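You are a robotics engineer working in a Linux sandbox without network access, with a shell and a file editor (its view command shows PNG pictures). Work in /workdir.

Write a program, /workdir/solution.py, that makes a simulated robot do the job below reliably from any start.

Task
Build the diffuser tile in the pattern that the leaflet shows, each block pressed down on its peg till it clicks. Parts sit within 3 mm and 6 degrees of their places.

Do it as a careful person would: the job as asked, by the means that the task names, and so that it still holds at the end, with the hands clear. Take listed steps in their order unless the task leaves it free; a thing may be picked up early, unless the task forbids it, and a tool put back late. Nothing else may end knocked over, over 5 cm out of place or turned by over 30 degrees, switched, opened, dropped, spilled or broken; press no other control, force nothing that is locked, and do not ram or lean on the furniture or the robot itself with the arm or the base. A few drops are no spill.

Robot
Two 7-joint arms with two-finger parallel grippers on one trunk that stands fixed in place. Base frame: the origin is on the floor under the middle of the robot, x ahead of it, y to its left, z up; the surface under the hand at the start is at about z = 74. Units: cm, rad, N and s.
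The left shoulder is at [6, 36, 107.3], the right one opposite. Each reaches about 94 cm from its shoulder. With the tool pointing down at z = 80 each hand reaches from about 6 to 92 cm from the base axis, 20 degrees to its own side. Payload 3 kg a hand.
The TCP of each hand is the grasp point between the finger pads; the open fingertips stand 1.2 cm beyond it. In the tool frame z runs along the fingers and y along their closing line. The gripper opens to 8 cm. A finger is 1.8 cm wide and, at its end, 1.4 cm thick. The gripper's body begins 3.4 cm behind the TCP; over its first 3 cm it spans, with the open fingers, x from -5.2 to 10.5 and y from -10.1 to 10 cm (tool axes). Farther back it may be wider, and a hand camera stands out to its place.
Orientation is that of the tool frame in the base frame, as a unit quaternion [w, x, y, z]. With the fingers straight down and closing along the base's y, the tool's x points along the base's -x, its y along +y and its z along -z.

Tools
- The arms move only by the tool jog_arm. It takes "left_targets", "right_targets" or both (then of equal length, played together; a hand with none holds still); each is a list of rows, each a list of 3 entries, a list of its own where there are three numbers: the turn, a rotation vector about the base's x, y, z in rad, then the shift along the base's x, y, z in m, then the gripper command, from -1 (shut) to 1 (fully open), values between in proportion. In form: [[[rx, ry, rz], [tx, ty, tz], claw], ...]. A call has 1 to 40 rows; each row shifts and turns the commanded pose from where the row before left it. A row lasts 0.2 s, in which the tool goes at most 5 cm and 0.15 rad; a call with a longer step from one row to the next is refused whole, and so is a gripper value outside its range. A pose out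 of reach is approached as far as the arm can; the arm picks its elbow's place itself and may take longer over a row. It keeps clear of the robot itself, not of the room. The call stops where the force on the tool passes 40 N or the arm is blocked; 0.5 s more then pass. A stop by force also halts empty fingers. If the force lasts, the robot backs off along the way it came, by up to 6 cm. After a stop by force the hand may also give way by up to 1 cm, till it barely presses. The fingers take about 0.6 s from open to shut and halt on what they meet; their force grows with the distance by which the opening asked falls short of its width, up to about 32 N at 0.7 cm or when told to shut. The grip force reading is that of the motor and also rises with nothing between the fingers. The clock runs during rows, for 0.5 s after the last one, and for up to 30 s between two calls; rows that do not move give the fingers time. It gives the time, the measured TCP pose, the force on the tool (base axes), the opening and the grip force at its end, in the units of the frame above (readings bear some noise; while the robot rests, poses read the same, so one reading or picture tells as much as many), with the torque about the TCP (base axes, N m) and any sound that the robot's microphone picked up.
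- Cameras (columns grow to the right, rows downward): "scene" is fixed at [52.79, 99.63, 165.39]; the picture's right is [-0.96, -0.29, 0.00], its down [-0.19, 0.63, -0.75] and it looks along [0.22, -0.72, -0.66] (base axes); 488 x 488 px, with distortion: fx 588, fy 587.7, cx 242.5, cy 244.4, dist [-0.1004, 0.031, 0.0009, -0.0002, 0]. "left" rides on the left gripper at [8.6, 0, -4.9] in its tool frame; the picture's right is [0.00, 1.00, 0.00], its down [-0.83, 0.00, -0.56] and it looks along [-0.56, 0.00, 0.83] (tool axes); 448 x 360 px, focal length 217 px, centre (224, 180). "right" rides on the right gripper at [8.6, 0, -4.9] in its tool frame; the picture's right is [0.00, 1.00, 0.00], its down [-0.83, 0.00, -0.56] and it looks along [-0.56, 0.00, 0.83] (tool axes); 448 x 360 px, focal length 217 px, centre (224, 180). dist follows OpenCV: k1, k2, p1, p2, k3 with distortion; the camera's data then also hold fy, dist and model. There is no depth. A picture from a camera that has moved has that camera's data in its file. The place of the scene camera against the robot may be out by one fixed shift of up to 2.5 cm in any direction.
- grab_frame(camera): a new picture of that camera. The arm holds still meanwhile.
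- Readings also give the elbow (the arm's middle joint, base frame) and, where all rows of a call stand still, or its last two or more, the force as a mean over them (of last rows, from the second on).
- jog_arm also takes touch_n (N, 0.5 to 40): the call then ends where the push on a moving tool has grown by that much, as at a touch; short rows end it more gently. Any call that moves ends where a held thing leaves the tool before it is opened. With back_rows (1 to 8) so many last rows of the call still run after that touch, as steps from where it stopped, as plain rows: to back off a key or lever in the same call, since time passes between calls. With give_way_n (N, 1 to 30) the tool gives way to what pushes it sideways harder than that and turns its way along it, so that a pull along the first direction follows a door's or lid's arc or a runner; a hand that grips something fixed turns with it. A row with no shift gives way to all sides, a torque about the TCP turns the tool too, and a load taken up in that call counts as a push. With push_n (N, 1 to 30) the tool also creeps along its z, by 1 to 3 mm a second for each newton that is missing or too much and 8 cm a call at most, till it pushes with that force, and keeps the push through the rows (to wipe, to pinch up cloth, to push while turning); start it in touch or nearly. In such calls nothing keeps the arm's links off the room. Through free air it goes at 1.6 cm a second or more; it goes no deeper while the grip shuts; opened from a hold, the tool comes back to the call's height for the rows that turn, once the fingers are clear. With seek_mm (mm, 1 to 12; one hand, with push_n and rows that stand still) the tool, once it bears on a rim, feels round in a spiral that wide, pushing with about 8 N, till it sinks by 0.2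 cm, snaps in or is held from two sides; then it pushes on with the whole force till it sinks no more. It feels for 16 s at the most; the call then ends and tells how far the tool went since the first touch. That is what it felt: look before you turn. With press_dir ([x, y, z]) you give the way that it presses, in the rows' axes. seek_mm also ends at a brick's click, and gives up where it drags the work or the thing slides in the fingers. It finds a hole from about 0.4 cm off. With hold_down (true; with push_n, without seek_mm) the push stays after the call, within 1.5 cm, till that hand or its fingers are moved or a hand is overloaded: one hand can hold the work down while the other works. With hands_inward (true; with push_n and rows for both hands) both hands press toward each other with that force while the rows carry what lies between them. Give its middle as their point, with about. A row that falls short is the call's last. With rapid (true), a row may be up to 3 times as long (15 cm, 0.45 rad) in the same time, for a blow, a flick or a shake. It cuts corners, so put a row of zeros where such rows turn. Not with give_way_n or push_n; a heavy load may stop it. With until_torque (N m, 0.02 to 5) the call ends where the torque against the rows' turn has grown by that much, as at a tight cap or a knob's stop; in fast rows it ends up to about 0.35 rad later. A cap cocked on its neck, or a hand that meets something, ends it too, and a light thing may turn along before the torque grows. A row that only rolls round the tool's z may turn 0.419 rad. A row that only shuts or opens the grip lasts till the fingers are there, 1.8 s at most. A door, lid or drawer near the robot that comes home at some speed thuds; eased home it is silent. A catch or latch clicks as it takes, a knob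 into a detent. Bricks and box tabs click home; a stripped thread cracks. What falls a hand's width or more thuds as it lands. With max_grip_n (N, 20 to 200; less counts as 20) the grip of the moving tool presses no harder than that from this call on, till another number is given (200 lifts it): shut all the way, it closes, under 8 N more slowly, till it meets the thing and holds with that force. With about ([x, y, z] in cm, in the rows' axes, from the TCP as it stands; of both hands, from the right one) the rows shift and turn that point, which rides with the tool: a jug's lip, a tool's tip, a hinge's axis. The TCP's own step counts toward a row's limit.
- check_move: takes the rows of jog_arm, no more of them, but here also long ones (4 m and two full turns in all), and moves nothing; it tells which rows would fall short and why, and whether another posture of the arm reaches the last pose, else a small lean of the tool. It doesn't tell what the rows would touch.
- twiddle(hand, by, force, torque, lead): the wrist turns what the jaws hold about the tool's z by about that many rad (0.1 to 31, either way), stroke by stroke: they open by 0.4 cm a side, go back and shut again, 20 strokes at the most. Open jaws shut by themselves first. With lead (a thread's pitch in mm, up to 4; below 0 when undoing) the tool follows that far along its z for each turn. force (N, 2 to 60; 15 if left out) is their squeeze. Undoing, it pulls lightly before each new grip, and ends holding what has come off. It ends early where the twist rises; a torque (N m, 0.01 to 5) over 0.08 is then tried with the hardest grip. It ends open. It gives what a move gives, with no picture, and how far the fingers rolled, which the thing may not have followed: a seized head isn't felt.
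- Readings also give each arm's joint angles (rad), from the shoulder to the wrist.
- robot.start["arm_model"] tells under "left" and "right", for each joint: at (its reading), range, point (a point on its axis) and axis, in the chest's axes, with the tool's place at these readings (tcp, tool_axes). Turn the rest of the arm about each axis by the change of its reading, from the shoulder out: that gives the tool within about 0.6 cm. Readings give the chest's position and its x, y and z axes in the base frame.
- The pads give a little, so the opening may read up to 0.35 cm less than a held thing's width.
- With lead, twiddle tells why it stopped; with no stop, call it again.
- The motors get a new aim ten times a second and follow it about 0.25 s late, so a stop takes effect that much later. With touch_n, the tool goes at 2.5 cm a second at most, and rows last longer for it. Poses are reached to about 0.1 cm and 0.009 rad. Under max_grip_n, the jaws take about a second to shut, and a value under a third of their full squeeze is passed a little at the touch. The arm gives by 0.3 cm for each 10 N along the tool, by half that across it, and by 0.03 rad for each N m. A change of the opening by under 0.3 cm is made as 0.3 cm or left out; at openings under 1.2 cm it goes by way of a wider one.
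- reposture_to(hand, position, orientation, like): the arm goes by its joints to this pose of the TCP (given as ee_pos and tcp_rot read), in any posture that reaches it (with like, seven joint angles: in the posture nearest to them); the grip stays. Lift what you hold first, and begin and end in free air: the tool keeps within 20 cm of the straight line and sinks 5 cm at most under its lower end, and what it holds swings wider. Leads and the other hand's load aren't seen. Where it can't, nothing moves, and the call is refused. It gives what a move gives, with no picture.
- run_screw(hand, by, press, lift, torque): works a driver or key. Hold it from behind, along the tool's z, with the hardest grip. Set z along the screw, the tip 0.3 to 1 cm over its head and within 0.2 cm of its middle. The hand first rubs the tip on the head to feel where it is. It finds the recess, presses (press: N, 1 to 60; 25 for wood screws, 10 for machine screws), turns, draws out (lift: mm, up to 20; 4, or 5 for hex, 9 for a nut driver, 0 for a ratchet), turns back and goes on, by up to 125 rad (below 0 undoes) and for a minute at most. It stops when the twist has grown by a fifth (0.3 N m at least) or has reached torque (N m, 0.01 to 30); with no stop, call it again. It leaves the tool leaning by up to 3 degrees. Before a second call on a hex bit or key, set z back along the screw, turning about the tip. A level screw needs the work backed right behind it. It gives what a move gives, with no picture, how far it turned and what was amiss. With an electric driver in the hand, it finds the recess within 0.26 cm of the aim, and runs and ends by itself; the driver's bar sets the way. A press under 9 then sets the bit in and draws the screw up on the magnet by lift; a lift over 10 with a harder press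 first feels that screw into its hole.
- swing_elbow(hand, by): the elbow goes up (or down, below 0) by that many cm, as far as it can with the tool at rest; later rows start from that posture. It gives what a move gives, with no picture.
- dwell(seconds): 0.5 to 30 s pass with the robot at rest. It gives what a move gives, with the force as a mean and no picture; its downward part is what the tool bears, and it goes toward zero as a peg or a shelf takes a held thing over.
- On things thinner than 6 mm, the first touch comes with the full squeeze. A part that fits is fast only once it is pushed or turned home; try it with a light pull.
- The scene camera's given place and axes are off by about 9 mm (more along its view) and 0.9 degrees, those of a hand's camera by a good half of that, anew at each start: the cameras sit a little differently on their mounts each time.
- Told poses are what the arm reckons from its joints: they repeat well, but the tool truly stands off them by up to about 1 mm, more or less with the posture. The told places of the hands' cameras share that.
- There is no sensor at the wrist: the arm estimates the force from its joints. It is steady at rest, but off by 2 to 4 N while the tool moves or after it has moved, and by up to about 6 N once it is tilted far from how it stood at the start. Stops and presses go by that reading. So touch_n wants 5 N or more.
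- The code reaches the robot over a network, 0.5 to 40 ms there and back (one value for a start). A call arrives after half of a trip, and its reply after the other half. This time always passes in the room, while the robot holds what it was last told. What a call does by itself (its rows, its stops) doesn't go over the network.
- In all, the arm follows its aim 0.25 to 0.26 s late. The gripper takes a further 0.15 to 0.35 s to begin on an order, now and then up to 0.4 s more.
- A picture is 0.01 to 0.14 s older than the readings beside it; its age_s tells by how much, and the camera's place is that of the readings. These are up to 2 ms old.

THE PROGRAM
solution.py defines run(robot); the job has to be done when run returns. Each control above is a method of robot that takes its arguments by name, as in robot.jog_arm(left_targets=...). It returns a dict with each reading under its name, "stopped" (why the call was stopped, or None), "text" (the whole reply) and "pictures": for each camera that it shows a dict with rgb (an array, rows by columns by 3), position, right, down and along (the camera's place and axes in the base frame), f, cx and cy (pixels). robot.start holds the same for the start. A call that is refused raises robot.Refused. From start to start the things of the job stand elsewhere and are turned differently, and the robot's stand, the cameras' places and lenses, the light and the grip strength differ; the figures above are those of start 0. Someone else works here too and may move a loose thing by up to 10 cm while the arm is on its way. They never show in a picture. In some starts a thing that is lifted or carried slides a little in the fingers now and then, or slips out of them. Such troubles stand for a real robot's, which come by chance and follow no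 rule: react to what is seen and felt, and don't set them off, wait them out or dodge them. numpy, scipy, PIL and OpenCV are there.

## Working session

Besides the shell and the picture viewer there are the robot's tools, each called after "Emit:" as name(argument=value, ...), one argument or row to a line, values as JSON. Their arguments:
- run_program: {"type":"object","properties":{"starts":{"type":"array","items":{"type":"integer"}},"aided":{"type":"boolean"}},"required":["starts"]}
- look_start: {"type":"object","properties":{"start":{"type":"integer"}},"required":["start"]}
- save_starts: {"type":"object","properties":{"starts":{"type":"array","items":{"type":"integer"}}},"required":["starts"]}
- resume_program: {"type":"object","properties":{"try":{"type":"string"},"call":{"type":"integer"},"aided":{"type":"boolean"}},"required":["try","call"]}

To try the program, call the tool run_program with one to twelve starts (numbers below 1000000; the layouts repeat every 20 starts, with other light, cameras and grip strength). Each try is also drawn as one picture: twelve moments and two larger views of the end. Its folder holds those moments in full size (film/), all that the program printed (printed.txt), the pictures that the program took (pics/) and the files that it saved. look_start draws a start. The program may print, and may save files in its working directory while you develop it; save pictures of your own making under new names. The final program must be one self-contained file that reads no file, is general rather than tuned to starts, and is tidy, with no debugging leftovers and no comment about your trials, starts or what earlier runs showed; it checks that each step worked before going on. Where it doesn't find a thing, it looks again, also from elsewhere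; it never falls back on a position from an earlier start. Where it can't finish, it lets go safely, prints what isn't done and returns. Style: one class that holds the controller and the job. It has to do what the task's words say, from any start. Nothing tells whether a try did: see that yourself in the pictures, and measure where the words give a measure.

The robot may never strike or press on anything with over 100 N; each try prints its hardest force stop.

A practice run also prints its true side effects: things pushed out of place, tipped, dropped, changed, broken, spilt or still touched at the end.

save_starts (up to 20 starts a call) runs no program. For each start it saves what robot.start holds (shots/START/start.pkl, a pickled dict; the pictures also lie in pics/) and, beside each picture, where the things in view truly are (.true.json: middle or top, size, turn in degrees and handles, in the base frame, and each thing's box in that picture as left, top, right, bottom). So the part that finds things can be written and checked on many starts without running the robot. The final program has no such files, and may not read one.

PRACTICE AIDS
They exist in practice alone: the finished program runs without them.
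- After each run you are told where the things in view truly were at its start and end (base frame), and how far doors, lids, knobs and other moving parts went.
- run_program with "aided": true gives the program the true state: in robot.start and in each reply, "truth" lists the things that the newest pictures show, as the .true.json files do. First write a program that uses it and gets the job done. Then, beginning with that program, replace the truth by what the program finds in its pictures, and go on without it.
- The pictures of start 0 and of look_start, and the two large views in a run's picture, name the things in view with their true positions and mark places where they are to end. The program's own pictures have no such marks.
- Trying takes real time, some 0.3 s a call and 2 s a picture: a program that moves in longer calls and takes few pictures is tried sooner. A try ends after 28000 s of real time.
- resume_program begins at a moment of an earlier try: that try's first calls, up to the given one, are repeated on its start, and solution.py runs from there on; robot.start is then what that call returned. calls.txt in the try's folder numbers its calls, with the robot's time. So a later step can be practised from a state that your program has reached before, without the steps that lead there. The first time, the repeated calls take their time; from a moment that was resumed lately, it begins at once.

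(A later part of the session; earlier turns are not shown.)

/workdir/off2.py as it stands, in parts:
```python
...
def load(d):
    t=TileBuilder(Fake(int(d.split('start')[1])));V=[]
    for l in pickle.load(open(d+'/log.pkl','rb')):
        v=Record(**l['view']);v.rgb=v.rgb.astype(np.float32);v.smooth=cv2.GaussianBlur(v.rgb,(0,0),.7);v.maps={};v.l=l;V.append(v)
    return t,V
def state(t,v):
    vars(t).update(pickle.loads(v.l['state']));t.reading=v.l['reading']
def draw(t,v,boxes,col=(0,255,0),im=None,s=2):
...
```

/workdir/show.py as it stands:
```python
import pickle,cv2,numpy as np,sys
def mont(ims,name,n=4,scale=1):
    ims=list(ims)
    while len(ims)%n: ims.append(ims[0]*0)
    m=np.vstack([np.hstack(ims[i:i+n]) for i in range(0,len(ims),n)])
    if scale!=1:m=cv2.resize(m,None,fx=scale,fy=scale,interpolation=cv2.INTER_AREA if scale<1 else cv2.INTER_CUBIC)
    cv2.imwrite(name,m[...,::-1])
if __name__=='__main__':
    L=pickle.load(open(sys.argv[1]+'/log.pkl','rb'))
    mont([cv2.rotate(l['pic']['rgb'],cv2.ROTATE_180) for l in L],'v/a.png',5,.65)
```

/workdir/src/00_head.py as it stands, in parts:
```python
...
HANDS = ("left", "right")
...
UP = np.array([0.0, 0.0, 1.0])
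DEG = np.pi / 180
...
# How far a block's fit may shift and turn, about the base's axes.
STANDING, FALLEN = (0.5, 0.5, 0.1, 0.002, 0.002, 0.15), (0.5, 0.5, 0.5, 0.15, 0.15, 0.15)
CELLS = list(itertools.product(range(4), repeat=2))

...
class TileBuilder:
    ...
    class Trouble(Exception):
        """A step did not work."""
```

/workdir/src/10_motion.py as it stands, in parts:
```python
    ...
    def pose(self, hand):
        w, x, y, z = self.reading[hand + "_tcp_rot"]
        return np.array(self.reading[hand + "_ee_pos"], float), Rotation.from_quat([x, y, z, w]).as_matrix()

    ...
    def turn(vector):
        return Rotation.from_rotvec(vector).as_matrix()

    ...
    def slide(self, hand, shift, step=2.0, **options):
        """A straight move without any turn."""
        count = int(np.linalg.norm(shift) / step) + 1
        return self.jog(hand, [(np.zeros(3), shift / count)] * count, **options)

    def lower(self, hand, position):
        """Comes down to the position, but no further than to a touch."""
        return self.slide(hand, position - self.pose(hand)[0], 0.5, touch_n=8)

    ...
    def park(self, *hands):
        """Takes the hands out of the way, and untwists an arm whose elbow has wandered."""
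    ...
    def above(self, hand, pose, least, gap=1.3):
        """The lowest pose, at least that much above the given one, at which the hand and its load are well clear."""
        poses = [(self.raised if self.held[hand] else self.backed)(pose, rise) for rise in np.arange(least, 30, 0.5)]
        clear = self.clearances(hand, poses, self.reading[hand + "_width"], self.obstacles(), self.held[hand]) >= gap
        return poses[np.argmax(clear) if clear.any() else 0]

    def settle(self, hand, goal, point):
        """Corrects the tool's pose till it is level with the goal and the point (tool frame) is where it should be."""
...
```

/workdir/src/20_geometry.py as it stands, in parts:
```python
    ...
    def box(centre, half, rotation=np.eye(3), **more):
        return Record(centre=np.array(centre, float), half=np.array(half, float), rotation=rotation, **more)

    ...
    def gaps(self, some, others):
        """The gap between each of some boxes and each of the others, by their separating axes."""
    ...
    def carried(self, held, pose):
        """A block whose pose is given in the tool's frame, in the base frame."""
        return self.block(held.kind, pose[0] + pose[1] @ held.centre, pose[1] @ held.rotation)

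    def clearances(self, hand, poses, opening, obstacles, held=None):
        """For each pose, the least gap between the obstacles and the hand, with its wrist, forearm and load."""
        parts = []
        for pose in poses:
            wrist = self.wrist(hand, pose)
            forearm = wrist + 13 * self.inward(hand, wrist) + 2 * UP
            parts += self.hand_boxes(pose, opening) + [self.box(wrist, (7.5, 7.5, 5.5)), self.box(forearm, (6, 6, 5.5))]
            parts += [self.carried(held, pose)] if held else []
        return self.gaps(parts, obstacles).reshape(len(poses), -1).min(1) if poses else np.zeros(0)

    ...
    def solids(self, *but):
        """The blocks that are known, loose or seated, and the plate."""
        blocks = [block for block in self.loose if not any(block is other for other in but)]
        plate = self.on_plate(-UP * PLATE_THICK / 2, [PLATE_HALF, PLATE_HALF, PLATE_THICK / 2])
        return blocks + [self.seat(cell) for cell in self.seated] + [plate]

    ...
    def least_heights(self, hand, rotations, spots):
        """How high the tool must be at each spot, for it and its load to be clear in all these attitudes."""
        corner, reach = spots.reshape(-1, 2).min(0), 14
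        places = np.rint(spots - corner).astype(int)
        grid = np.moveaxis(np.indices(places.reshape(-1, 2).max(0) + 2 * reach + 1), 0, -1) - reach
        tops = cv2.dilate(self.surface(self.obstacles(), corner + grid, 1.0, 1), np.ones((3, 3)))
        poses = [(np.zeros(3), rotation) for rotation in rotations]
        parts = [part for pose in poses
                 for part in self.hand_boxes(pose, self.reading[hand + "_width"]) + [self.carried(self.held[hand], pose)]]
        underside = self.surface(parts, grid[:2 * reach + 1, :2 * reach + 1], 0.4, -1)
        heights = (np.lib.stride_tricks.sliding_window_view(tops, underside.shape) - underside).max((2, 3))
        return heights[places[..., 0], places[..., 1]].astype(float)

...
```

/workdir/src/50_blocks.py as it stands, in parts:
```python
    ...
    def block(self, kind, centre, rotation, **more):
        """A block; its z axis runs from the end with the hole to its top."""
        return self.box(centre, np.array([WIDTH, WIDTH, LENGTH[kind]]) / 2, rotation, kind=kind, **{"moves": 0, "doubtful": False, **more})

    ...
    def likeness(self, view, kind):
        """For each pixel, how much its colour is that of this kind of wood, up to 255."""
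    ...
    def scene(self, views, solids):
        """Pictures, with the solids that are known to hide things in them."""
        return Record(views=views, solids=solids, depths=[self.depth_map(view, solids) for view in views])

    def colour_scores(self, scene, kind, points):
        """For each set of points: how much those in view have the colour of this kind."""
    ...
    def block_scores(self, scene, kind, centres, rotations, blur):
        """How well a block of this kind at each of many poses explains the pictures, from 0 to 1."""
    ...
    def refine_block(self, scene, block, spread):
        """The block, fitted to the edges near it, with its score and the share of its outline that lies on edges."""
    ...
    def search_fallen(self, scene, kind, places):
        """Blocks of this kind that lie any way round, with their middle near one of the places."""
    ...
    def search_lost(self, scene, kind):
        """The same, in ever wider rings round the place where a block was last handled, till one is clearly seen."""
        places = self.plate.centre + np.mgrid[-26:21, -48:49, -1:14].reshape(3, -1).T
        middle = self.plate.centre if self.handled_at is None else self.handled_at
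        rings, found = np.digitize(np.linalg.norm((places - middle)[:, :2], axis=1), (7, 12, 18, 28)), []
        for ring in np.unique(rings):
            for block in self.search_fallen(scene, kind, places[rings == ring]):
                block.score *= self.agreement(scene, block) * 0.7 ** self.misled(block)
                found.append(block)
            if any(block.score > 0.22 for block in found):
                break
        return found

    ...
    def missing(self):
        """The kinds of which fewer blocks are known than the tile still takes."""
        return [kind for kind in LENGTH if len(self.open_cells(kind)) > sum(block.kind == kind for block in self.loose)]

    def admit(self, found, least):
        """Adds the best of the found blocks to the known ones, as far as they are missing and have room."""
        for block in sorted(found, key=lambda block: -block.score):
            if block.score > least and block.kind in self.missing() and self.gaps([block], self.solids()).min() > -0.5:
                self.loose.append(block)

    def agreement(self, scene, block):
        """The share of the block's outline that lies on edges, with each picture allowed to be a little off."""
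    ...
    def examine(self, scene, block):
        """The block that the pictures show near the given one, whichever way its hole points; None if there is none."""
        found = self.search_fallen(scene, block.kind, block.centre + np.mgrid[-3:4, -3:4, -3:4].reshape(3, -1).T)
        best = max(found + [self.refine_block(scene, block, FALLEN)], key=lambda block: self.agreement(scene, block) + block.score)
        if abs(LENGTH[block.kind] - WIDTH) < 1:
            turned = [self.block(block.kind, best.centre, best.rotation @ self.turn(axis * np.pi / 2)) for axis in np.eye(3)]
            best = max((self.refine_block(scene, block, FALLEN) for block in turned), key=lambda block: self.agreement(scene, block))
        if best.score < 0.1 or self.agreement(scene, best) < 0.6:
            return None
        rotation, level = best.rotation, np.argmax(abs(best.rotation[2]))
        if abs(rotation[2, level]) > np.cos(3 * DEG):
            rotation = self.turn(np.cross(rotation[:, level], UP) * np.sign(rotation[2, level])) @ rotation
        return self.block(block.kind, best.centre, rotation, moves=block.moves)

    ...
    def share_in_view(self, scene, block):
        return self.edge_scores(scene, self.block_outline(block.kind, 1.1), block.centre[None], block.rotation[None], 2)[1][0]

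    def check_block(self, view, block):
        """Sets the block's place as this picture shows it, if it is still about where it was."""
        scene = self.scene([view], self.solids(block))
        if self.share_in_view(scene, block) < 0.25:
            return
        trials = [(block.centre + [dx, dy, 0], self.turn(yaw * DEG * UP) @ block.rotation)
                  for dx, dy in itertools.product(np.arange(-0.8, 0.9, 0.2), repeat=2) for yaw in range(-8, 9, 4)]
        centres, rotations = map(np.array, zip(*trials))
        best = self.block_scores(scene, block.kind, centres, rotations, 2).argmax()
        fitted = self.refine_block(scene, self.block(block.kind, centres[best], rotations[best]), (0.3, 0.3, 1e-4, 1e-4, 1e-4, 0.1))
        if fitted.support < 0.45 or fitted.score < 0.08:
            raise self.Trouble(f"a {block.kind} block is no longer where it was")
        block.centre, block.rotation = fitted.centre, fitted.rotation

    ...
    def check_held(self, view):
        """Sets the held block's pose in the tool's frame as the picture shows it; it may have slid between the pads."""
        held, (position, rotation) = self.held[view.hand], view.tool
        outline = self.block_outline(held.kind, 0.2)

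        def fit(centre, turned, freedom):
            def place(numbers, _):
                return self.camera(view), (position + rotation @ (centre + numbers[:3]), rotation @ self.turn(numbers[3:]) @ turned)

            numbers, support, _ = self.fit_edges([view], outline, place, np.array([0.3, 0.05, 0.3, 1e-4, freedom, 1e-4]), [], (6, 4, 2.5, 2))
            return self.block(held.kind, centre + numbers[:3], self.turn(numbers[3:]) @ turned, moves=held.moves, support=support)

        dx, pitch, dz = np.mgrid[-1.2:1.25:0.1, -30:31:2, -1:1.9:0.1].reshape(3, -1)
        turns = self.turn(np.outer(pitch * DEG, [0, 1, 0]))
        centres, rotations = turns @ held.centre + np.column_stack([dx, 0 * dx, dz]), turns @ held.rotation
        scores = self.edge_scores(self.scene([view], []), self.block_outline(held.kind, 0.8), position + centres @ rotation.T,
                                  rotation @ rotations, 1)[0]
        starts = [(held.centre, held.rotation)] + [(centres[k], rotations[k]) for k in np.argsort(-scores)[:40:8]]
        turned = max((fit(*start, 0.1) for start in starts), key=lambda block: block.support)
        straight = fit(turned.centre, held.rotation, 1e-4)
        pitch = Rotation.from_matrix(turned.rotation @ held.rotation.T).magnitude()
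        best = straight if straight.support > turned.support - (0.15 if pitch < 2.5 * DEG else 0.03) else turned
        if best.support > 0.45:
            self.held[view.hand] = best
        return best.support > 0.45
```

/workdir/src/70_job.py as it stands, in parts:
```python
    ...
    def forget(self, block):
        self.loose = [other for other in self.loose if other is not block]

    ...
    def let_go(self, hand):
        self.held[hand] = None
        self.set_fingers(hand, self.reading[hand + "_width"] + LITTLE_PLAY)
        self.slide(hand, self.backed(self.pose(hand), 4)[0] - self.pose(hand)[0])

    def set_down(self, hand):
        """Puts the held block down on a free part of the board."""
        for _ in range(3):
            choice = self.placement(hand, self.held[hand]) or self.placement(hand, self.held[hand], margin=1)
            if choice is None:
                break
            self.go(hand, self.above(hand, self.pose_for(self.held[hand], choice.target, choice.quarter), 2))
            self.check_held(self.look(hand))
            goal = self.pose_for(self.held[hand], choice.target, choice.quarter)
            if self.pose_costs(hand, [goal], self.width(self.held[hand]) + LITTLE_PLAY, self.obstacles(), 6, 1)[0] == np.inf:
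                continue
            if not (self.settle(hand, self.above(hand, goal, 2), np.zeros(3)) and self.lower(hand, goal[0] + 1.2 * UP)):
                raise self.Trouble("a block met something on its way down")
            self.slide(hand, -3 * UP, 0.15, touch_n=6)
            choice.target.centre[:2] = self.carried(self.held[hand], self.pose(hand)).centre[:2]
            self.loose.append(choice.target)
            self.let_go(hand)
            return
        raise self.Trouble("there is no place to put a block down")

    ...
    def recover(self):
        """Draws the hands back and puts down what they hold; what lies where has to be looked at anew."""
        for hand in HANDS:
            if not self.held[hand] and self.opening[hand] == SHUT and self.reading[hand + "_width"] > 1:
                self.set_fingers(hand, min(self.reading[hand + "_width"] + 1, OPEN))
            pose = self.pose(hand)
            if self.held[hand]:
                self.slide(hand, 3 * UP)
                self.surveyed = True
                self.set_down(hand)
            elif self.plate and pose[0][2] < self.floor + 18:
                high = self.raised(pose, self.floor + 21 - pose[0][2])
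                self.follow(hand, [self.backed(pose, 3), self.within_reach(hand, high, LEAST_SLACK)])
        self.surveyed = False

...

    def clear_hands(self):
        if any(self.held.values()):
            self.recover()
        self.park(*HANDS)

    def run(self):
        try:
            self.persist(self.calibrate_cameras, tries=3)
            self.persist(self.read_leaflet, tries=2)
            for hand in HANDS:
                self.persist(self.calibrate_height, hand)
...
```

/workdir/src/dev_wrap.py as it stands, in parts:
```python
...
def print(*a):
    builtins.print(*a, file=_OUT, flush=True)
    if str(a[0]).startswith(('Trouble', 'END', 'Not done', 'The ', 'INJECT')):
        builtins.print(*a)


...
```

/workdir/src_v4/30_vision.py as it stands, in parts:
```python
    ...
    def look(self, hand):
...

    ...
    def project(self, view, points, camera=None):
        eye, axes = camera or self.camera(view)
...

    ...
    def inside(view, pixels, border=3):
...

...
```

View /workdir/v/a.png

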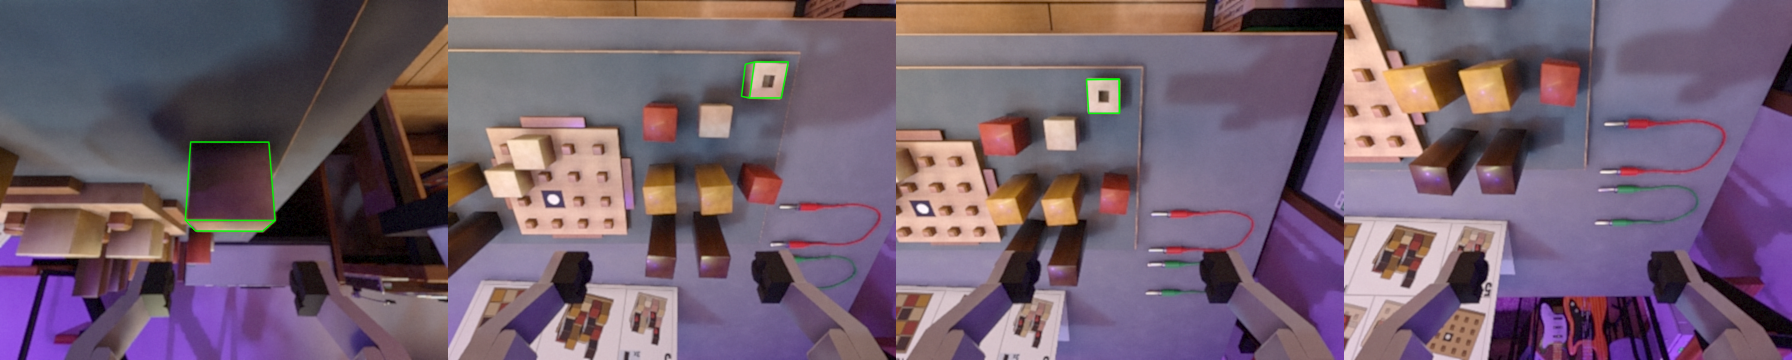

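```bash
cd /workdir && s(){ grep -n "TROUBLE\|INJECT\|truth:\|>> inspect\|examine\|>> take\|look .* view\|STOP" runs/016_start$1/trace.txt | awk '/look/{l=$NF;next} {print "v" l, $0}' | sed 's/<views=.*depths=\[. items\]>//; s/ held=.*quarter/ q/' | grep -v "STOP.*touch\|STOP.*grown" | grep -B$3 -A$4 "$2" | cut -c1-190; echo; }; s 44 "TROUBLE a cedar" 2 2; s 45 "TROUBLE the hand met" 5 4; s 49 "TROUBLE a oak" 3 2; s 48 "TROUBLE a cedar" 4 3
```

```text
v38 249:        truth: short birch block [72.8, 17.5, 79.2] yaw -180.0 tilt 0
v38 257:>> take <block=<cedar [64.51 26.4  78.61] yaw-1.7 z[-0.  0.  1.] support=0.97 score=0.40> hand=left q=0 cell=None opening=5.60>
v39 261:!! TROUBLE a cedar block is no longer where it was
v53 314:>> inspect <cedar [58.99 20.81 78.58] yaw-1.4 z[-0.  0.  1.] support=0.80 score=0.33>
v59 327:   examine  <cedar [58.99 20.81 78.58] yaw-1.4 z[-0.  0.  1.] support=0.80 score=0.33> -> <cedar [58.99 20.78 78.52] yaw-0.4 z[-0. -0.  1.]> (5.3s)

v156 893:!! TROUBLE a block slipped out of the fingers
v170 939:>> inspect <oak [76.9  10.62 80.48] yaw12.3 z[ 0.22 -0.97 -0.14] support=0.84 score=0.38>
v176 953:   examine  <oak [76.9  10.62 80.48] yaw12.3 z[ 0.22 -0.97 -0.14] support=0.84 score=0.38> -> <oak [77.   10.63 80.48] yaw11.6 z[-0.2   0.97  0.14]> (5.7s)
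v177 960:>> take <block=<oak [77.   10.63 80.48] yaw11.6 z[-0.2   0.97  0.14]> hand=left q=0 opening=4.90 cell=None>
v178 967:      #638 t1210 l 10r {'touch_n': 8} [76.5  12.37 84.68] F [ 0.5 -0.2  2. ] w 4.9 0.0 STOP stopped in row 7 (left hand): the force on the tool changed by as much as was asked; the 
v178 968:!! TROUBLE the hand met something on its way down to a block
v192 1015:>> inspect <oak [76.97 10.62 80.5 ] yaw11.9 z[ 0.21 -0.97 -0.15] support=0.80 score=0.37>
v198 1028:   examine  <oak [76.97 10.62 80.5 ] yaw11.9 z[ 0.21 -0.97 -0.15] support=0.80 score=0.37> -> <oak [76.99 10.62 80.48] yaw11.7 z[ 0.21 -0.97 -0.14]> (5.9s)
v199 1034:>> take <block=<oak [76.99 10.62 80.48] yaw11.7 z[-0.21  0.97  0.14]> hand=left q=0 opening=4.90 cell=None>
v200 1043:        truth: long oak block [77.0, 10.7, 86.8] yaw 56.0 tilt 83

v131 882:INJECT drop at [75.83  7.4  95.13] row 23 of 26
v131 883:        truth: long oak block [76.8, -9.9, 77.6] yaw -103.0 tilt 90
v131 885:!! TROUBLE a block slipped out of the fingers
v145 924:!! TROUBLE a oak block was not found
v159 965:>> inspect <oak [76.86 -9.94 77.59] yaw3.9 z[-0.07  1.    0.  ] support=0.78 score=0.40>
v165 979:   examine  <oak [76.86 -9.94 77.59] yaw3.9 z[-0.07  1.    0.  ] support=0.78 score=0.40> -> <oak [76.85 -9.89 77.61] yaw3.2 z[ 0.06 -1.   -0.  ]> (5.4s)
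--
v169 1009:>> inspect <oak [67.04 -9.16 77.63] yaw-29.9 z[0.5  0.87 0.  ]>
v175 1023:   examine  <oak [67.04 -9.16 77.63] yaw-29.9 z[0.5  0.87 0.  ]> -> <oak [67.06 -9.25 77.6 ] yaw41.0 z[0.5  0.87 0.  ]> (4.9s)
v176 1028:>> take <block=<oak [67.06 -9.25 77.6 ] yaw41.0 z[0.5  0.87 0.  ]> hand=left q=0 cell=None opening=5.60>
v177 1032:!! TROUBLE a oak block is no longer where it was
v185 1065:>> take <block=<oak [67.04 -9.21 77.61] yaw-26.5 z[0.49 0.87 0.  ] support=0.85 score=0.44> hand=right q=2 cell=None opening=5.60>
v186 1074:        truth: long oak block [67.0, -9.2, 79.1] yaw -6.0 tilt 90
--
v219 1209:>> inspect <oak [67.1  -9.25 77.63] yaw-29.9 z[0.5  0.87 0.  ]>
v225 1223:   examine  <oak [67.1  -9.25 77.63] yaw-29.9 z[0.5  0.87 0.  ]> -> <oak [67.1  -9.35 77.59] yaw-5.9 z[0.5  0.87 0.  ]> (5.6s)
v226 1229:>> take <block=<oak [67.1  -9.35 77.59] yaw-5.9 z[0.5  0.87 0.  ]> hand=left q=0 cell=None opening=5.60>
v227 1233:!! TROUBLE a oak block is no longer where it was
v235 1266:>> take <block=<oak [67.1  -9.31 77.6 ] yaw-32.6 z[ 0.49  0.87 -0.  ] support=0.89 score=0.41> hand=left q=0 cell=None opening=5.60>
v236 1277:INJECT drop at [ 66.12 -10.87  81.63] row 19 of 24

v113 654:>> inspect <cedar [ 63.42 -15.94  78.63] yaw0.1 z[0. 0. 1.]>
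v113 657:        truth: medium cedar block [69.3, -14.3, 78.6] yaw 158.0 tilt 0
v114 660:        truth: medium cedar block [71.7, -13.8, 78.6] yaw 159.0 tilt 0
v119 671:   examine  <cedar [ 63.42 -15.94  78.63] yaw0.1 z[0. 0. 1.]> -> None (1.1s)
v119 672:!! TROUBLE a cedar block is not where it seemed to be
v133 722:>> inspect <cedar [ 71.6  -13.83  78.6 ] yaw-21.0 z[-0.01  0.01  1.  ] support=0.90 score=0.40>
v139 736:   examine  <cedar [ 71.6  -13.83  78.6 ] yaw-21.0 z[-0.01  0.01  1.  ] support=0.90 score=0.40> -> <cedar [ 71.58 -13.74  78.59] yaw-21.0 z[-0.  0.  1.]> (5.4s)
v139 740:>> take <block=<walnut [82.35 -4.43 81.22] yaw0.3 z[-0.  0.  1.] support=0.79 score=0.39> hand=right q=0 cell=None opening=5.60>
```

```bash
cd /workdir && cat > t37.py <<'E'
from off2 import *
t,V=load('runs/016_start50')
state(t,V[90]);views=V[77:91]
t.loose=[b for b in t.loose if not (b.kind=='birch' and b.centre[1]>38)]
sc=t.scene(views,t.solids());b=t.block('birch',[59.6,39.8,77.35],t.turn(-3*DEG*UP))
f=t.refine_block(sc,b,FALLEN);print(f.support,f.score,t.agreement(sc,f))
for v,d in zip(sc.views,sc.depths):
    one=Record(views=[v],solids=sc.solids,depths=[d]);u=t.project(v,b.centre+[1.3,1.3,1.75])
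    if t.inside(v,u):
        c=np.log(v.smooth[int(u[1]),int(u[0])]+8);print(v.n,v.smooth[int(u[1]),int(u[0])],np.array([c[0]-c[1],c[1]-c[2],c[0]]),t.likeness(v,'birch')[int(u[1]),int(u[0])],t.colour_scores(one,'birch',b.centre[None,None]+np.vstack([np.eye(3),-np.eye(3)])))
print(t.colour_scores(sc,'birch',b.centre[None,None]+np.vstack([np.eye(3),-np.eye(3)])),t.colour_scores(sc,'birch',b.centre[None,None]+1.2*np.array(list(itertools.product((-1,1),repeat=3)))))
E
python t37.py
```

```text
0.8232323232323232 0.25673544105160573 0.8411214953271028
77 [179.14 130.14 111.81] [0.3  0.14 5.23] 186 [0.67]
78 [207.83 170.09 155.29] [0.19 0.09 5.37] 240 [0.64]
88 [215.26 179.46 166.17] [0.17 0.07 5.41] 241 [0.68]
89 [23.6  18.67 43.14] [ 0.17 -0.65  3.45] 0 [0.]
[0.71] [0.74]
```

```bash
cd /workdir && sed -n 645,662p runs/016_start48/trace.txt | cut -c1-140; cat > t38.py <<'E'
from off2 import *
for d,last,kind,at in (('016_start50',90,'birch',[59.6,39.8,80]),('016_start49',145,'oak',[75.8,7.4,95]),('016_start50',55,'birch',[65.2,30.1,86])):
    t,V=load('runs/'+d);state(t,V[last]);views=V[last-13:last+1]
    print(d,t.missing(),t.handled_at)
    sc=t.scene(views,t.solids())
    f=sorted(t.search_lost(sc,kind),key=lambda b:-b.score)
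    for b in f[:5]:print('  ',b.centre,round(b.score,2),round(t.gaps([b],t.solids()).min(),2))
t,V=load('runs/016_start49');ims=[]
for n in (177,227):
    v=V[n];state(t,v);b=min(t.loose,key=lambda b:np.linalg.norm(b.centre-[67,-9.2,77.6]));sc=t.scene([v],t.solids(b))
    f=t.refine_block(sc,b,(0.3,0.3,1e-4,1e-4,1e-4,0.1));print(f.support,f.score,t.share_in_view(sc,b));ims.append(draw(t,v,[b],s=1))
mont(ims,'v/a.png',2)
E
python t38.py
```

```text
   check_held <view 113> -> True (0.3s)
      #408 t763 l 1r  [ 62.2  -16.    80.71] F [ 0.4 -1.4  1.2] w 4.0 42.1  
   settle left ([ 62.18 -15.99  80.71] yaw-180 ax[ 0.82  0.   -0.57]) -> True (0.0s)
        truth: medium cedar block [63.4, -16.0, 79.9] yaw -180.0 tilt 0
      #409 t764 l 2r {'touch_n': 8} [ 62.22 -16.    79.88] F [ 1.3 -0.5  0.8] w 4.0 42.3  
        truth: medium cedar block [63.4, -16.0, 78.6] yaw -180.0 tilt 0
      #410 t767 l 21r {'touch_n': 6} [ 62.25 -15.97  78.58] F [-0.6 -0.5  1.4] w 4.0 41.9 STOP stopped in row 13 (left hand): the force on t
      #411 t768 l 1r  [ 62.25 -15.96  78.57] F [-0.5 -0.6  0.8] w 4.89 0.0  
      #412 t769 l 2r  [ 62.19 -16.03  82.55] F [-0.8 -0.3  0.1] w 4.89 0.0  
>> inspect <cedar [ 63.42 -15.94  78.63] yaw0.1 z[0. 0. 1.]>
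      #413 t776 l 33r  [ 43.99  47.   109.3 ] F [-0.1  0.  -1.2] w 4.89 0.1  
      #414 t778 l 0r {'hand': 'left', 'position': [43.99, 47.0, 109.3], 'orientation': [0.001, -0.002, 1.0, -0.002], 'like': [0.0, -0.5, 0.0
        truth: medium cedar block [69.3, -14.3, 78.6] yaw 158.0 tilt 0
      #415 t781 r 13r  [ 63.19 -15.03  86.05] F [ 1.6 -1.2  1. ] w 8.01 0.2  
      #416 look right view 114
        truth: medium cedar block [71.7, -13.8, 78.6] yaw 159.0 tilt 0
      #417 t783 r 8r  [ 62.02 -15.22  85.94] F [ 2.1 -1.   0.8] w 8.01 0.2  
      #418 look right view 115
016_start50 ['birch'] [59.6  34.26 83.95]
   [64.51 33.74 77.44] 0.27 -3.5
   [59.68 39.82 77.36] 0.21 1.86
   [59.66 39.83 77.22] 0.17 1.89
   [59.64 40.13 77.03] 0.15 2.32
   [59.62 40.21 77.18] 0.13 1.67
016_start49 ['oak'] [75.82  7.47 97.13]
   [81.36  8.94 81.84] 0.26 -4.17
   [81.51  8.85 84.6 ] 0.08 -3.94
   [79.19  8.83 83.78] 0.07 -3.98
   [79.17  9.4  84.1 ] 0.05 -4.06
   [79.17  8.49 84.79] 0.05 -4.29
016_start50 ['birch'] [65.16 30.11 88.15]
   [64.57 33.75 77.43] 0.24 -3.45
   [64.57 33.75 77.43] 0.24 -3.45
   [64.59 33.85 77.2 ] 0.18 -3.74
   [64.59 33.9  77.16] 0.17 -4.04
   [64.69 33.71 77.24] 0.13 -3.77
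0.5145631067961165 0.1240605737661526 0.5576923076923077
0.4782608695652174 0.10883119187617456 0.5192307692307693
```

View /workdir/v/a.png

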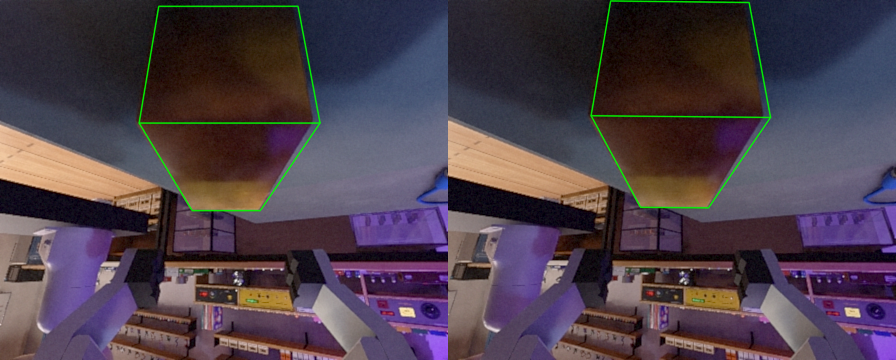

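```bash
cd /workdir && python - <<'E'
def sub(p,a,b):
    s=open(p).read();assert s.count(a)==1,(p,a,s.count(a));open(p,'w').write(s.replace(a,b))
B='src/50_blocks.py'
sub(B,'''            for block in self.search_fallen(scene, kind, places[rings == ring]):''','''            for block in filter(self.has_room, self.search_fallen(scene, kind, places[rings == ring])):''')
sub(B,'''block.kind in self.missing() and self.gaps([block], self.solids()).min() > -0.5:''','''block.kind in self.missing() and self.has_room(block):''')
sub(B,'''    def admit(''','''    def has_room(self, block):
        return self.gaps([block], self.solids()).min() > -0.5

    def admit(''')
sub(B,'''        fitted = self.refine_block(scene, self.block(block.kind, centres[best], rotations[best]), (0.3, 0.3, 1e-4, 1e-4, 1e-4, 0.1))
        if fitted.support < 0.45 or fitted.score < 0.08:
''','''        starts = block, self.block(block.kind, centres[best], rotations[best])
        fitted = max((self.refine_block(scene, start, NUDGED) for start in starts), key=lambda block: block.support)
        if fitted.support < (0.45 if fitted.score > 0.08 else 0.7):
''')
sub('src/00_head.py','''STANDING, FALLEN = (0.5, 0.5, 0.1, 0.002, 0.002, 0.15), (0.5, 0.5, 0.5, 0.15, 0.15, 0.15)
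''','''NUDGED = (0.3, 0.3, 1e-4, 1e-4, 1e-4, 0.1)
STANDING = (0.5, 0.5, 0.1, 0.002, 0.002, 0.15)
FALLEN = (0.5, 0.5, 0.5, 0.15, 0.15, 0.15)
''')
sub(B,'''        if best.support > 0.45:
            self.held[view.hand] = best
        return best.support > 0.45
''','''        held.doubtful = best.support <= 0.45
        self.held[view.hand] = held if held.doubtful else best
        return not held.doubtful
''')
G='src/20_geometry.py'
sub(G,'''    def clearances(self''','''    def load_boxes(self, held, pose):
        """The room that a held block takes up, allowing for it to slide down; more if it is not known how it is held."""
        if held is None:
            return []
        block = self.carried(held, pose)
        return [block, self.box(block.centre - 0.7 * UP, block.half + 3 * held.doubtful, block.rotation)]

    def clearances(self''')
sub(G,'''            parts += [self.carried(held, pose)] if held else []
''','''            parts += self.load_boxes(held, pose)
''')
sub(G,''' + [self.carried(self.held[hand], pose)]]''',''' + self.load_boxes(self.held[hand], pose)]''')
J='src/70_job.py'
sub(J,'''            if not (self.settle(hand, self.above(hand, goal, 2), np.zeros(3)) and self.lower(hand, goal[0] + 1.2 * UP)):
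                raise self.Trouble("a block met something on its way down")
            self.slide(hand, -3 * UP, 0.15, touch_n=6)
''','''            if not self.settle(hand, self.above(hand, goal, 2), np.zeros(3)):
                raise self.Trouble("a block could not be brought over a free place")
            if self.lower(hand, goal[0] + 1.2 * UP):
                self.slide(hand, -3 * UP, 0.15, touch_n=6)
            choice.target.doubtful |= self.held[hand].doubtful or abs(self.pose(hand)[0][2] - goal[0][2]) > 0.5
''')
sub(J,'''                self.surveyed = True
                self.set_down(hand)''','''                self.check_held(self.look(hand))
                self.surveyed = True
                self.set_down(hand)''')
E
cat > t39.py <<'E'
from off2 import *
import re
rng=np.random.default_rng(0);pos=[];neg=[]
def chk(t,v,b):
    b=t.block(b.kind,b.centre,b.rotation);c=b.centre.copy()
    try: t.check_block(v,b);return True,np.linalg.norm(b.centre-c)
    except t.Trouble: return False,0
for d in ('016_start44','016_start49','016_start50','016_start48'):
    t,V=load('runs/'+d);txt=open('runs/'+d+'/trace.txt').read()
    for seg in txt.split('>> take ')[1:]:
        n=int(re.search(r'look \w+ view (\d+)',seg)[1]);c=np.array(re.search(r'block=<\w+ \[([^\]]*)\]',seg)[1].split(),float)
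        v=V[n];state(t,v);b=min(t.loose,key=lambda b:np.linalg.norm(b.centre-c))
        t.forget(b);ok=chk(t,v,b);was='no longer' in seg.split('>> recover')[0]
        pos.append(ok[0])
        if was or not ok[0] or ok[1]>0.4:print(d,n,b.kind,'was trouble' if was else '',ok)
        for r in (2.5,4,7):
            a=rng.uniform(0,7);f=t.block(b.kind,b.centre+[r*np.cos(a),r*np.sin(a),0],b.rotation)
            if t.has_room(f):
                ok=chk(t,v,f);neg.append(ok[0])
                if ok[0]:print('   false pass',d,n,b.kind,r,ok,t.share_in_view(t.scene([v],t.solids()),f))
        v.maps={}
print(np.mean(pos),len(pos),np.mean(neg),len(neg))
E
python t39.py | cut -c1-140
```

```text
016_start44 24 birch was trouble (True, np.float64(0.21566081631037742))
016_start44 39 cedar was trouble (False, 0)
   false pass 016_start44 97 walnut 2.5 (True, np.float64(0.7449488425192733)) 0.546875
   false pass 016_start44 132 walnut 7 (True, np.float64(0.0)) 0.140625
   false pass 016_start49 63 oak 2.5 (True, np.float64(1.1336169195944785)) 0.5576923076923077
016_start49 177 oak was trouble (True, np.float64(0.05393945305739331))
016_start49 227 oak was trouble (True, np.float64(0.07920968167277583))
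   false pass 016_start49 227 oak 7 (True, np.float64(0.0)) 0.0
   false pass 016_start50 111 birch 2.5 (True, np.float64(1.264893686339491)) 0.4722222222222222
   false pass 016_start50 111 birch 7 (True, np.float64(0.0)) 0.2222222222222222
016_start50 120 birch was trouble (True, np.float64(0.12409893347329165))
016_start50 129 birch was trouble (True, np.float64(0.06520286419901478))
016_start50 138 birch was trouble (False, 0)
016_start50 147 birch was trouble (False, 0)
   false pass 016_start50 290 walnut 2.5 (True, np.float64(0.040216501433287304)) 0.546875
   false pass 016_start48 140 walnut 4 (True, np.float64(0.3887458553492773)) 0.71875
   false pass 016_start48 276 walnut 2.5 (True, np.float64(0.6220985026565758)) 0.546875
   false pass 016_start48 297 walnut 2.5 (True, np.float64(1.0606295206899319)) 0.515625
   false pass 016_start48 299 walnut 2.5 (True, np.float64(0.7994111149003024)) 0.546875
0.97 100 0.041666666666666664 264
```

```bash
cd /workdir && grep -n "TROUBLE a birch" -B6 runs/016_start44/trace.txt | cut -c1-170 | head -12; cat > t40.py <<'E'
from off2 import *
ims=[]
for d,n,c in (('016_start44',24,None),('016_start50',138,[59.3,-2.1,77.7]),('016_start50',147,[59.3,-2.1,77.7])):
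    t,V=load('runs/'+d);v=V[n];state(t,v)
    b=min(t.loose,key=lambda b:np.linalg.norm(b.centre-(c or v.tool[0])));sc=t.scene([v],t.solids(b))
    for sp in (NUDGED,(0.3,0.3,0.15,0.02,0.02,0.1)):
        f=t.refine_block(sc,b,sp);print(n,b.centre,f.centre,f.support,f.score,t.share_in_view(sc,b))
    ims.append(draw(t,v,[b],s=1))
mont(ims,'v/a.png',3)
E
python t40.py
```

```text
102-     plate <plate [75.13 10.84 77.48] yaw0.0 z[0. 0. 1.]> [-0.16 -0.21  0.08 -0.    0.01  0.  ]
103->> take <block=<birch [64.6  -4.68 77.43] yaw-7.1 z[ 0. -0.  1.] support=0.75 score=0.36> hand=left held=<birch [0.   0.   1.45] yaw0.0 z[ 0.  0. -1.]> quarter=3 cell
104-      #68 t122 r 15r  [ 43.94 -46.91 109.38] F [-0.1 -0.1 -0.1] w 8.02 0.0  
105-      #69 t127 l 17r  [64.58 -4.7  83.43] F [ 2.6  0.7 -0.4] w 8.02 0.2  
106-      #70 t129 l 1r  [64.55 -4.69 83.33] F [ 2.   0.6 -0.4] w 5.59 0.1  
107-      #71 look left view 24
108:!! TROUBLE a birch block is no longer where it was
24 [64.6  -4.68 77.43] [64.42 -4.56 77.43] 0.52 0.3118446398892005 0.5833333333333334
24 [64.6  -4.68 77.43] [64.55 -4.55 77.15] 0.9733333333333334 0.3679575738821244 0.5833333333333334
138 [59.27 -2.09 77.69] [59.31 -2.05 77.69] 0.6133333333333333 0.05282450066820055 0.5833333333333334
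138 [59.27 -2.09 77.69] [59.26 -1.95 77.62] 0.92 0.05409803154338558 0.5833333333333334
147 [59.23 -2.19 77.8 ] [59.42 -2.15 77.8 ] 0.5333333333333333 0.06262046577685026 0.5833333333333334
147 [59.23 -2.19 77.8 ] [59.26 -1.98 77.63] 0.92 0.04801297357631225 0.5833333333333334
```

View /workdir/v/a.png

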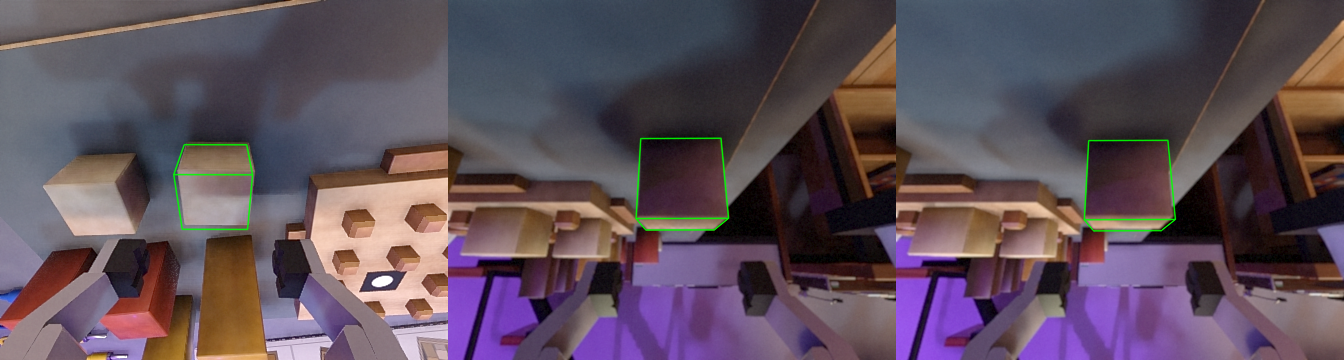

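```bash
cd /workdir && cat > t39.py <<'E'
from off2 import *
import re
rng=np.random.default_rng(0);pos=[];neg=[]
def chk(t,v,block):
    scene=t.scene([v],t.solids())
    if t.share_in_view(scene,block)<0.25:return None
    trials=[(block.centre+[dx,dy,0],t.turn(yaw*DEG*UP)@block.rotation) for dx,dy in itertools.product(np.arange(-0.8,0.9,0.2),repeat=2) for yaw in range(-8,9,4)]
    C,R=map(np.array,zip(*trials));k=t.block_scores(scene,block.kind,C,R,2).argmax()
    f=max((t.refine_block(scene,s,NUDGED) for s in (block,t.block(block.kind,C[k],R[k]))),key=lambda b:t.agreement(scene,b))
    return t.agreement(scene,f),f.score,f.support,np.linalg.norm(f.centre-block.centre)
for d in ('016_start44','016_start49','016_start50','016_start48','016_start45','015_start37'):
    t,V=load('runs/'+d);txt=open('runs/'+d+'/trace.txt').read()
    for seg in txt.split('>> take ')[1:]:
        n=int(re.search(r'look \w+ view (\d+)',seg)[1]);c=np.array(re.search(r'block=<\w+ \[([^\]]*)\]',seg)[1].split(),float)
        v=V[n];state(t,v);b=min(t.loose,key=lambda b:np.linalg.norm(b.centre-c))
        t.forget(b);r=chk(t,v,b)
        if r:pos.append((*r,int(d[-2:]),n))
        for r in (2.5,4,7):
            a=rng.uniform(0,7);f=t.block(b.kind,b.centre+[r*np.cos(a),r*np.sin(a),0],b.rotation)
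            if t.has_room(f):
                x=chk(t,v,f)
                if x:neg.append((*x,r))
        v.maps={}
pos,neg=np.array(pos),np.array(neg)
print(len(pos),pos[np.argsort(pos[:,0])][:8]);print(len(neg),neg[np.argsort(-neg[:,0])][:10])
E
python t39.py | cut -c1-140
```

```text
142 [[  0.14   0.     0.17   0.78  44.    39.  ]
 [  0.53   0.06   0.53   0.2   50.   147.  ]
 [  0.59   0.12   0.35   0.24  49.   227.  ]
 [  0.63   0.04   0.73   0.07  50.   129.  ]
 [  0.65   0.05   0.61   0.05  50.   138.  ]
 [  0.66   0.28   0.52   0.11  50.   156.  ]
 [  0.66   0.33   0.96   0.05  37.   118.  ]
 [  0.67   0.23   0.65   0.1   49.    53.  ]]
369 [[0.79 0.44 0.77 2.25 2.5 ]
 [0.48 0.23 0.56 0.62 2.5 ]
 [0.46 0.09 0.4  0.48 4.  ]
 [0.46 0.2  0.33 0.75 2.5 ]
 [0.44 0.19 0.57 0.28 2.5 ]
 [0.44 0.1  0.43 0.1  4.  ]
 [0.42 0.22 0.5  1.06 2.5 ]
 [0.41 0.14 0.28 1.22 2.5 ]
 [0.4  0.1  0.48 0.39 4.  ]
 [0.4  0.1  0.42 1.03 4.  ]]
```

```bash
cd /workdir && python - <<'E'
def sub(p,a,b):
    s=open(p).read();assert s.count(a)==1,(p,a,s.count(a));open(p,'w').write(s.replace(a,b))
sub('src/50_blocks.py','''key=lambda block: block.support)
        if fitted.support < (0.45 if fitted.score > 0.08 else 0.7):
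''','''key=lambda block: self.agreement(scene, block))
        if self.agreement(scene, fitted) < 0.5:
''')
sub('src/70_job.py','''    def clear_hands(self):
        if any(self.held.values()):
            self.recover()
        self.park(*HANDS)
''','''    def clear_hands(self):
        """Puts down what is still held, on whatever is below if there is no better place, and parks the hands."""
        for hand in filter(self.held.get, HANDS):
            with contextlib.suppress(self.Trouble):
                self.recover()
            if self.held[hand]:
                self.lower(hand, np.append(self.pose(hand)[0][:2], self.floor))
                self.let_go(hand)
        self.park(*HANDS)
''')
E
python t34.py | cut -c1-150 | head -4; ./mk.sh
```

```text
birch l [64. -5.] (0, 1) turn   8 | old rows 10 max  5.3 mean  4.7 >7cm  0 | new rows 14 max  5.3 mean  4.0 >7cm  0 0.1s
birch l [ 64. -12.] (1, 0) turn  89 | old rows 22 max 11.5 mean 10.1 >7cm 19 | new rows 32 max  7.8 mean  4.6 >7cm 10 0.2s
birch l [64. 41.] (1, 3) turn  89 | old rows 23 max 11.5 mean  9.7 >7cm 18 | new rows 39 max  8.1 mean  4.7 >7cm  8 0.2s
none birch
1834 solution.py
```

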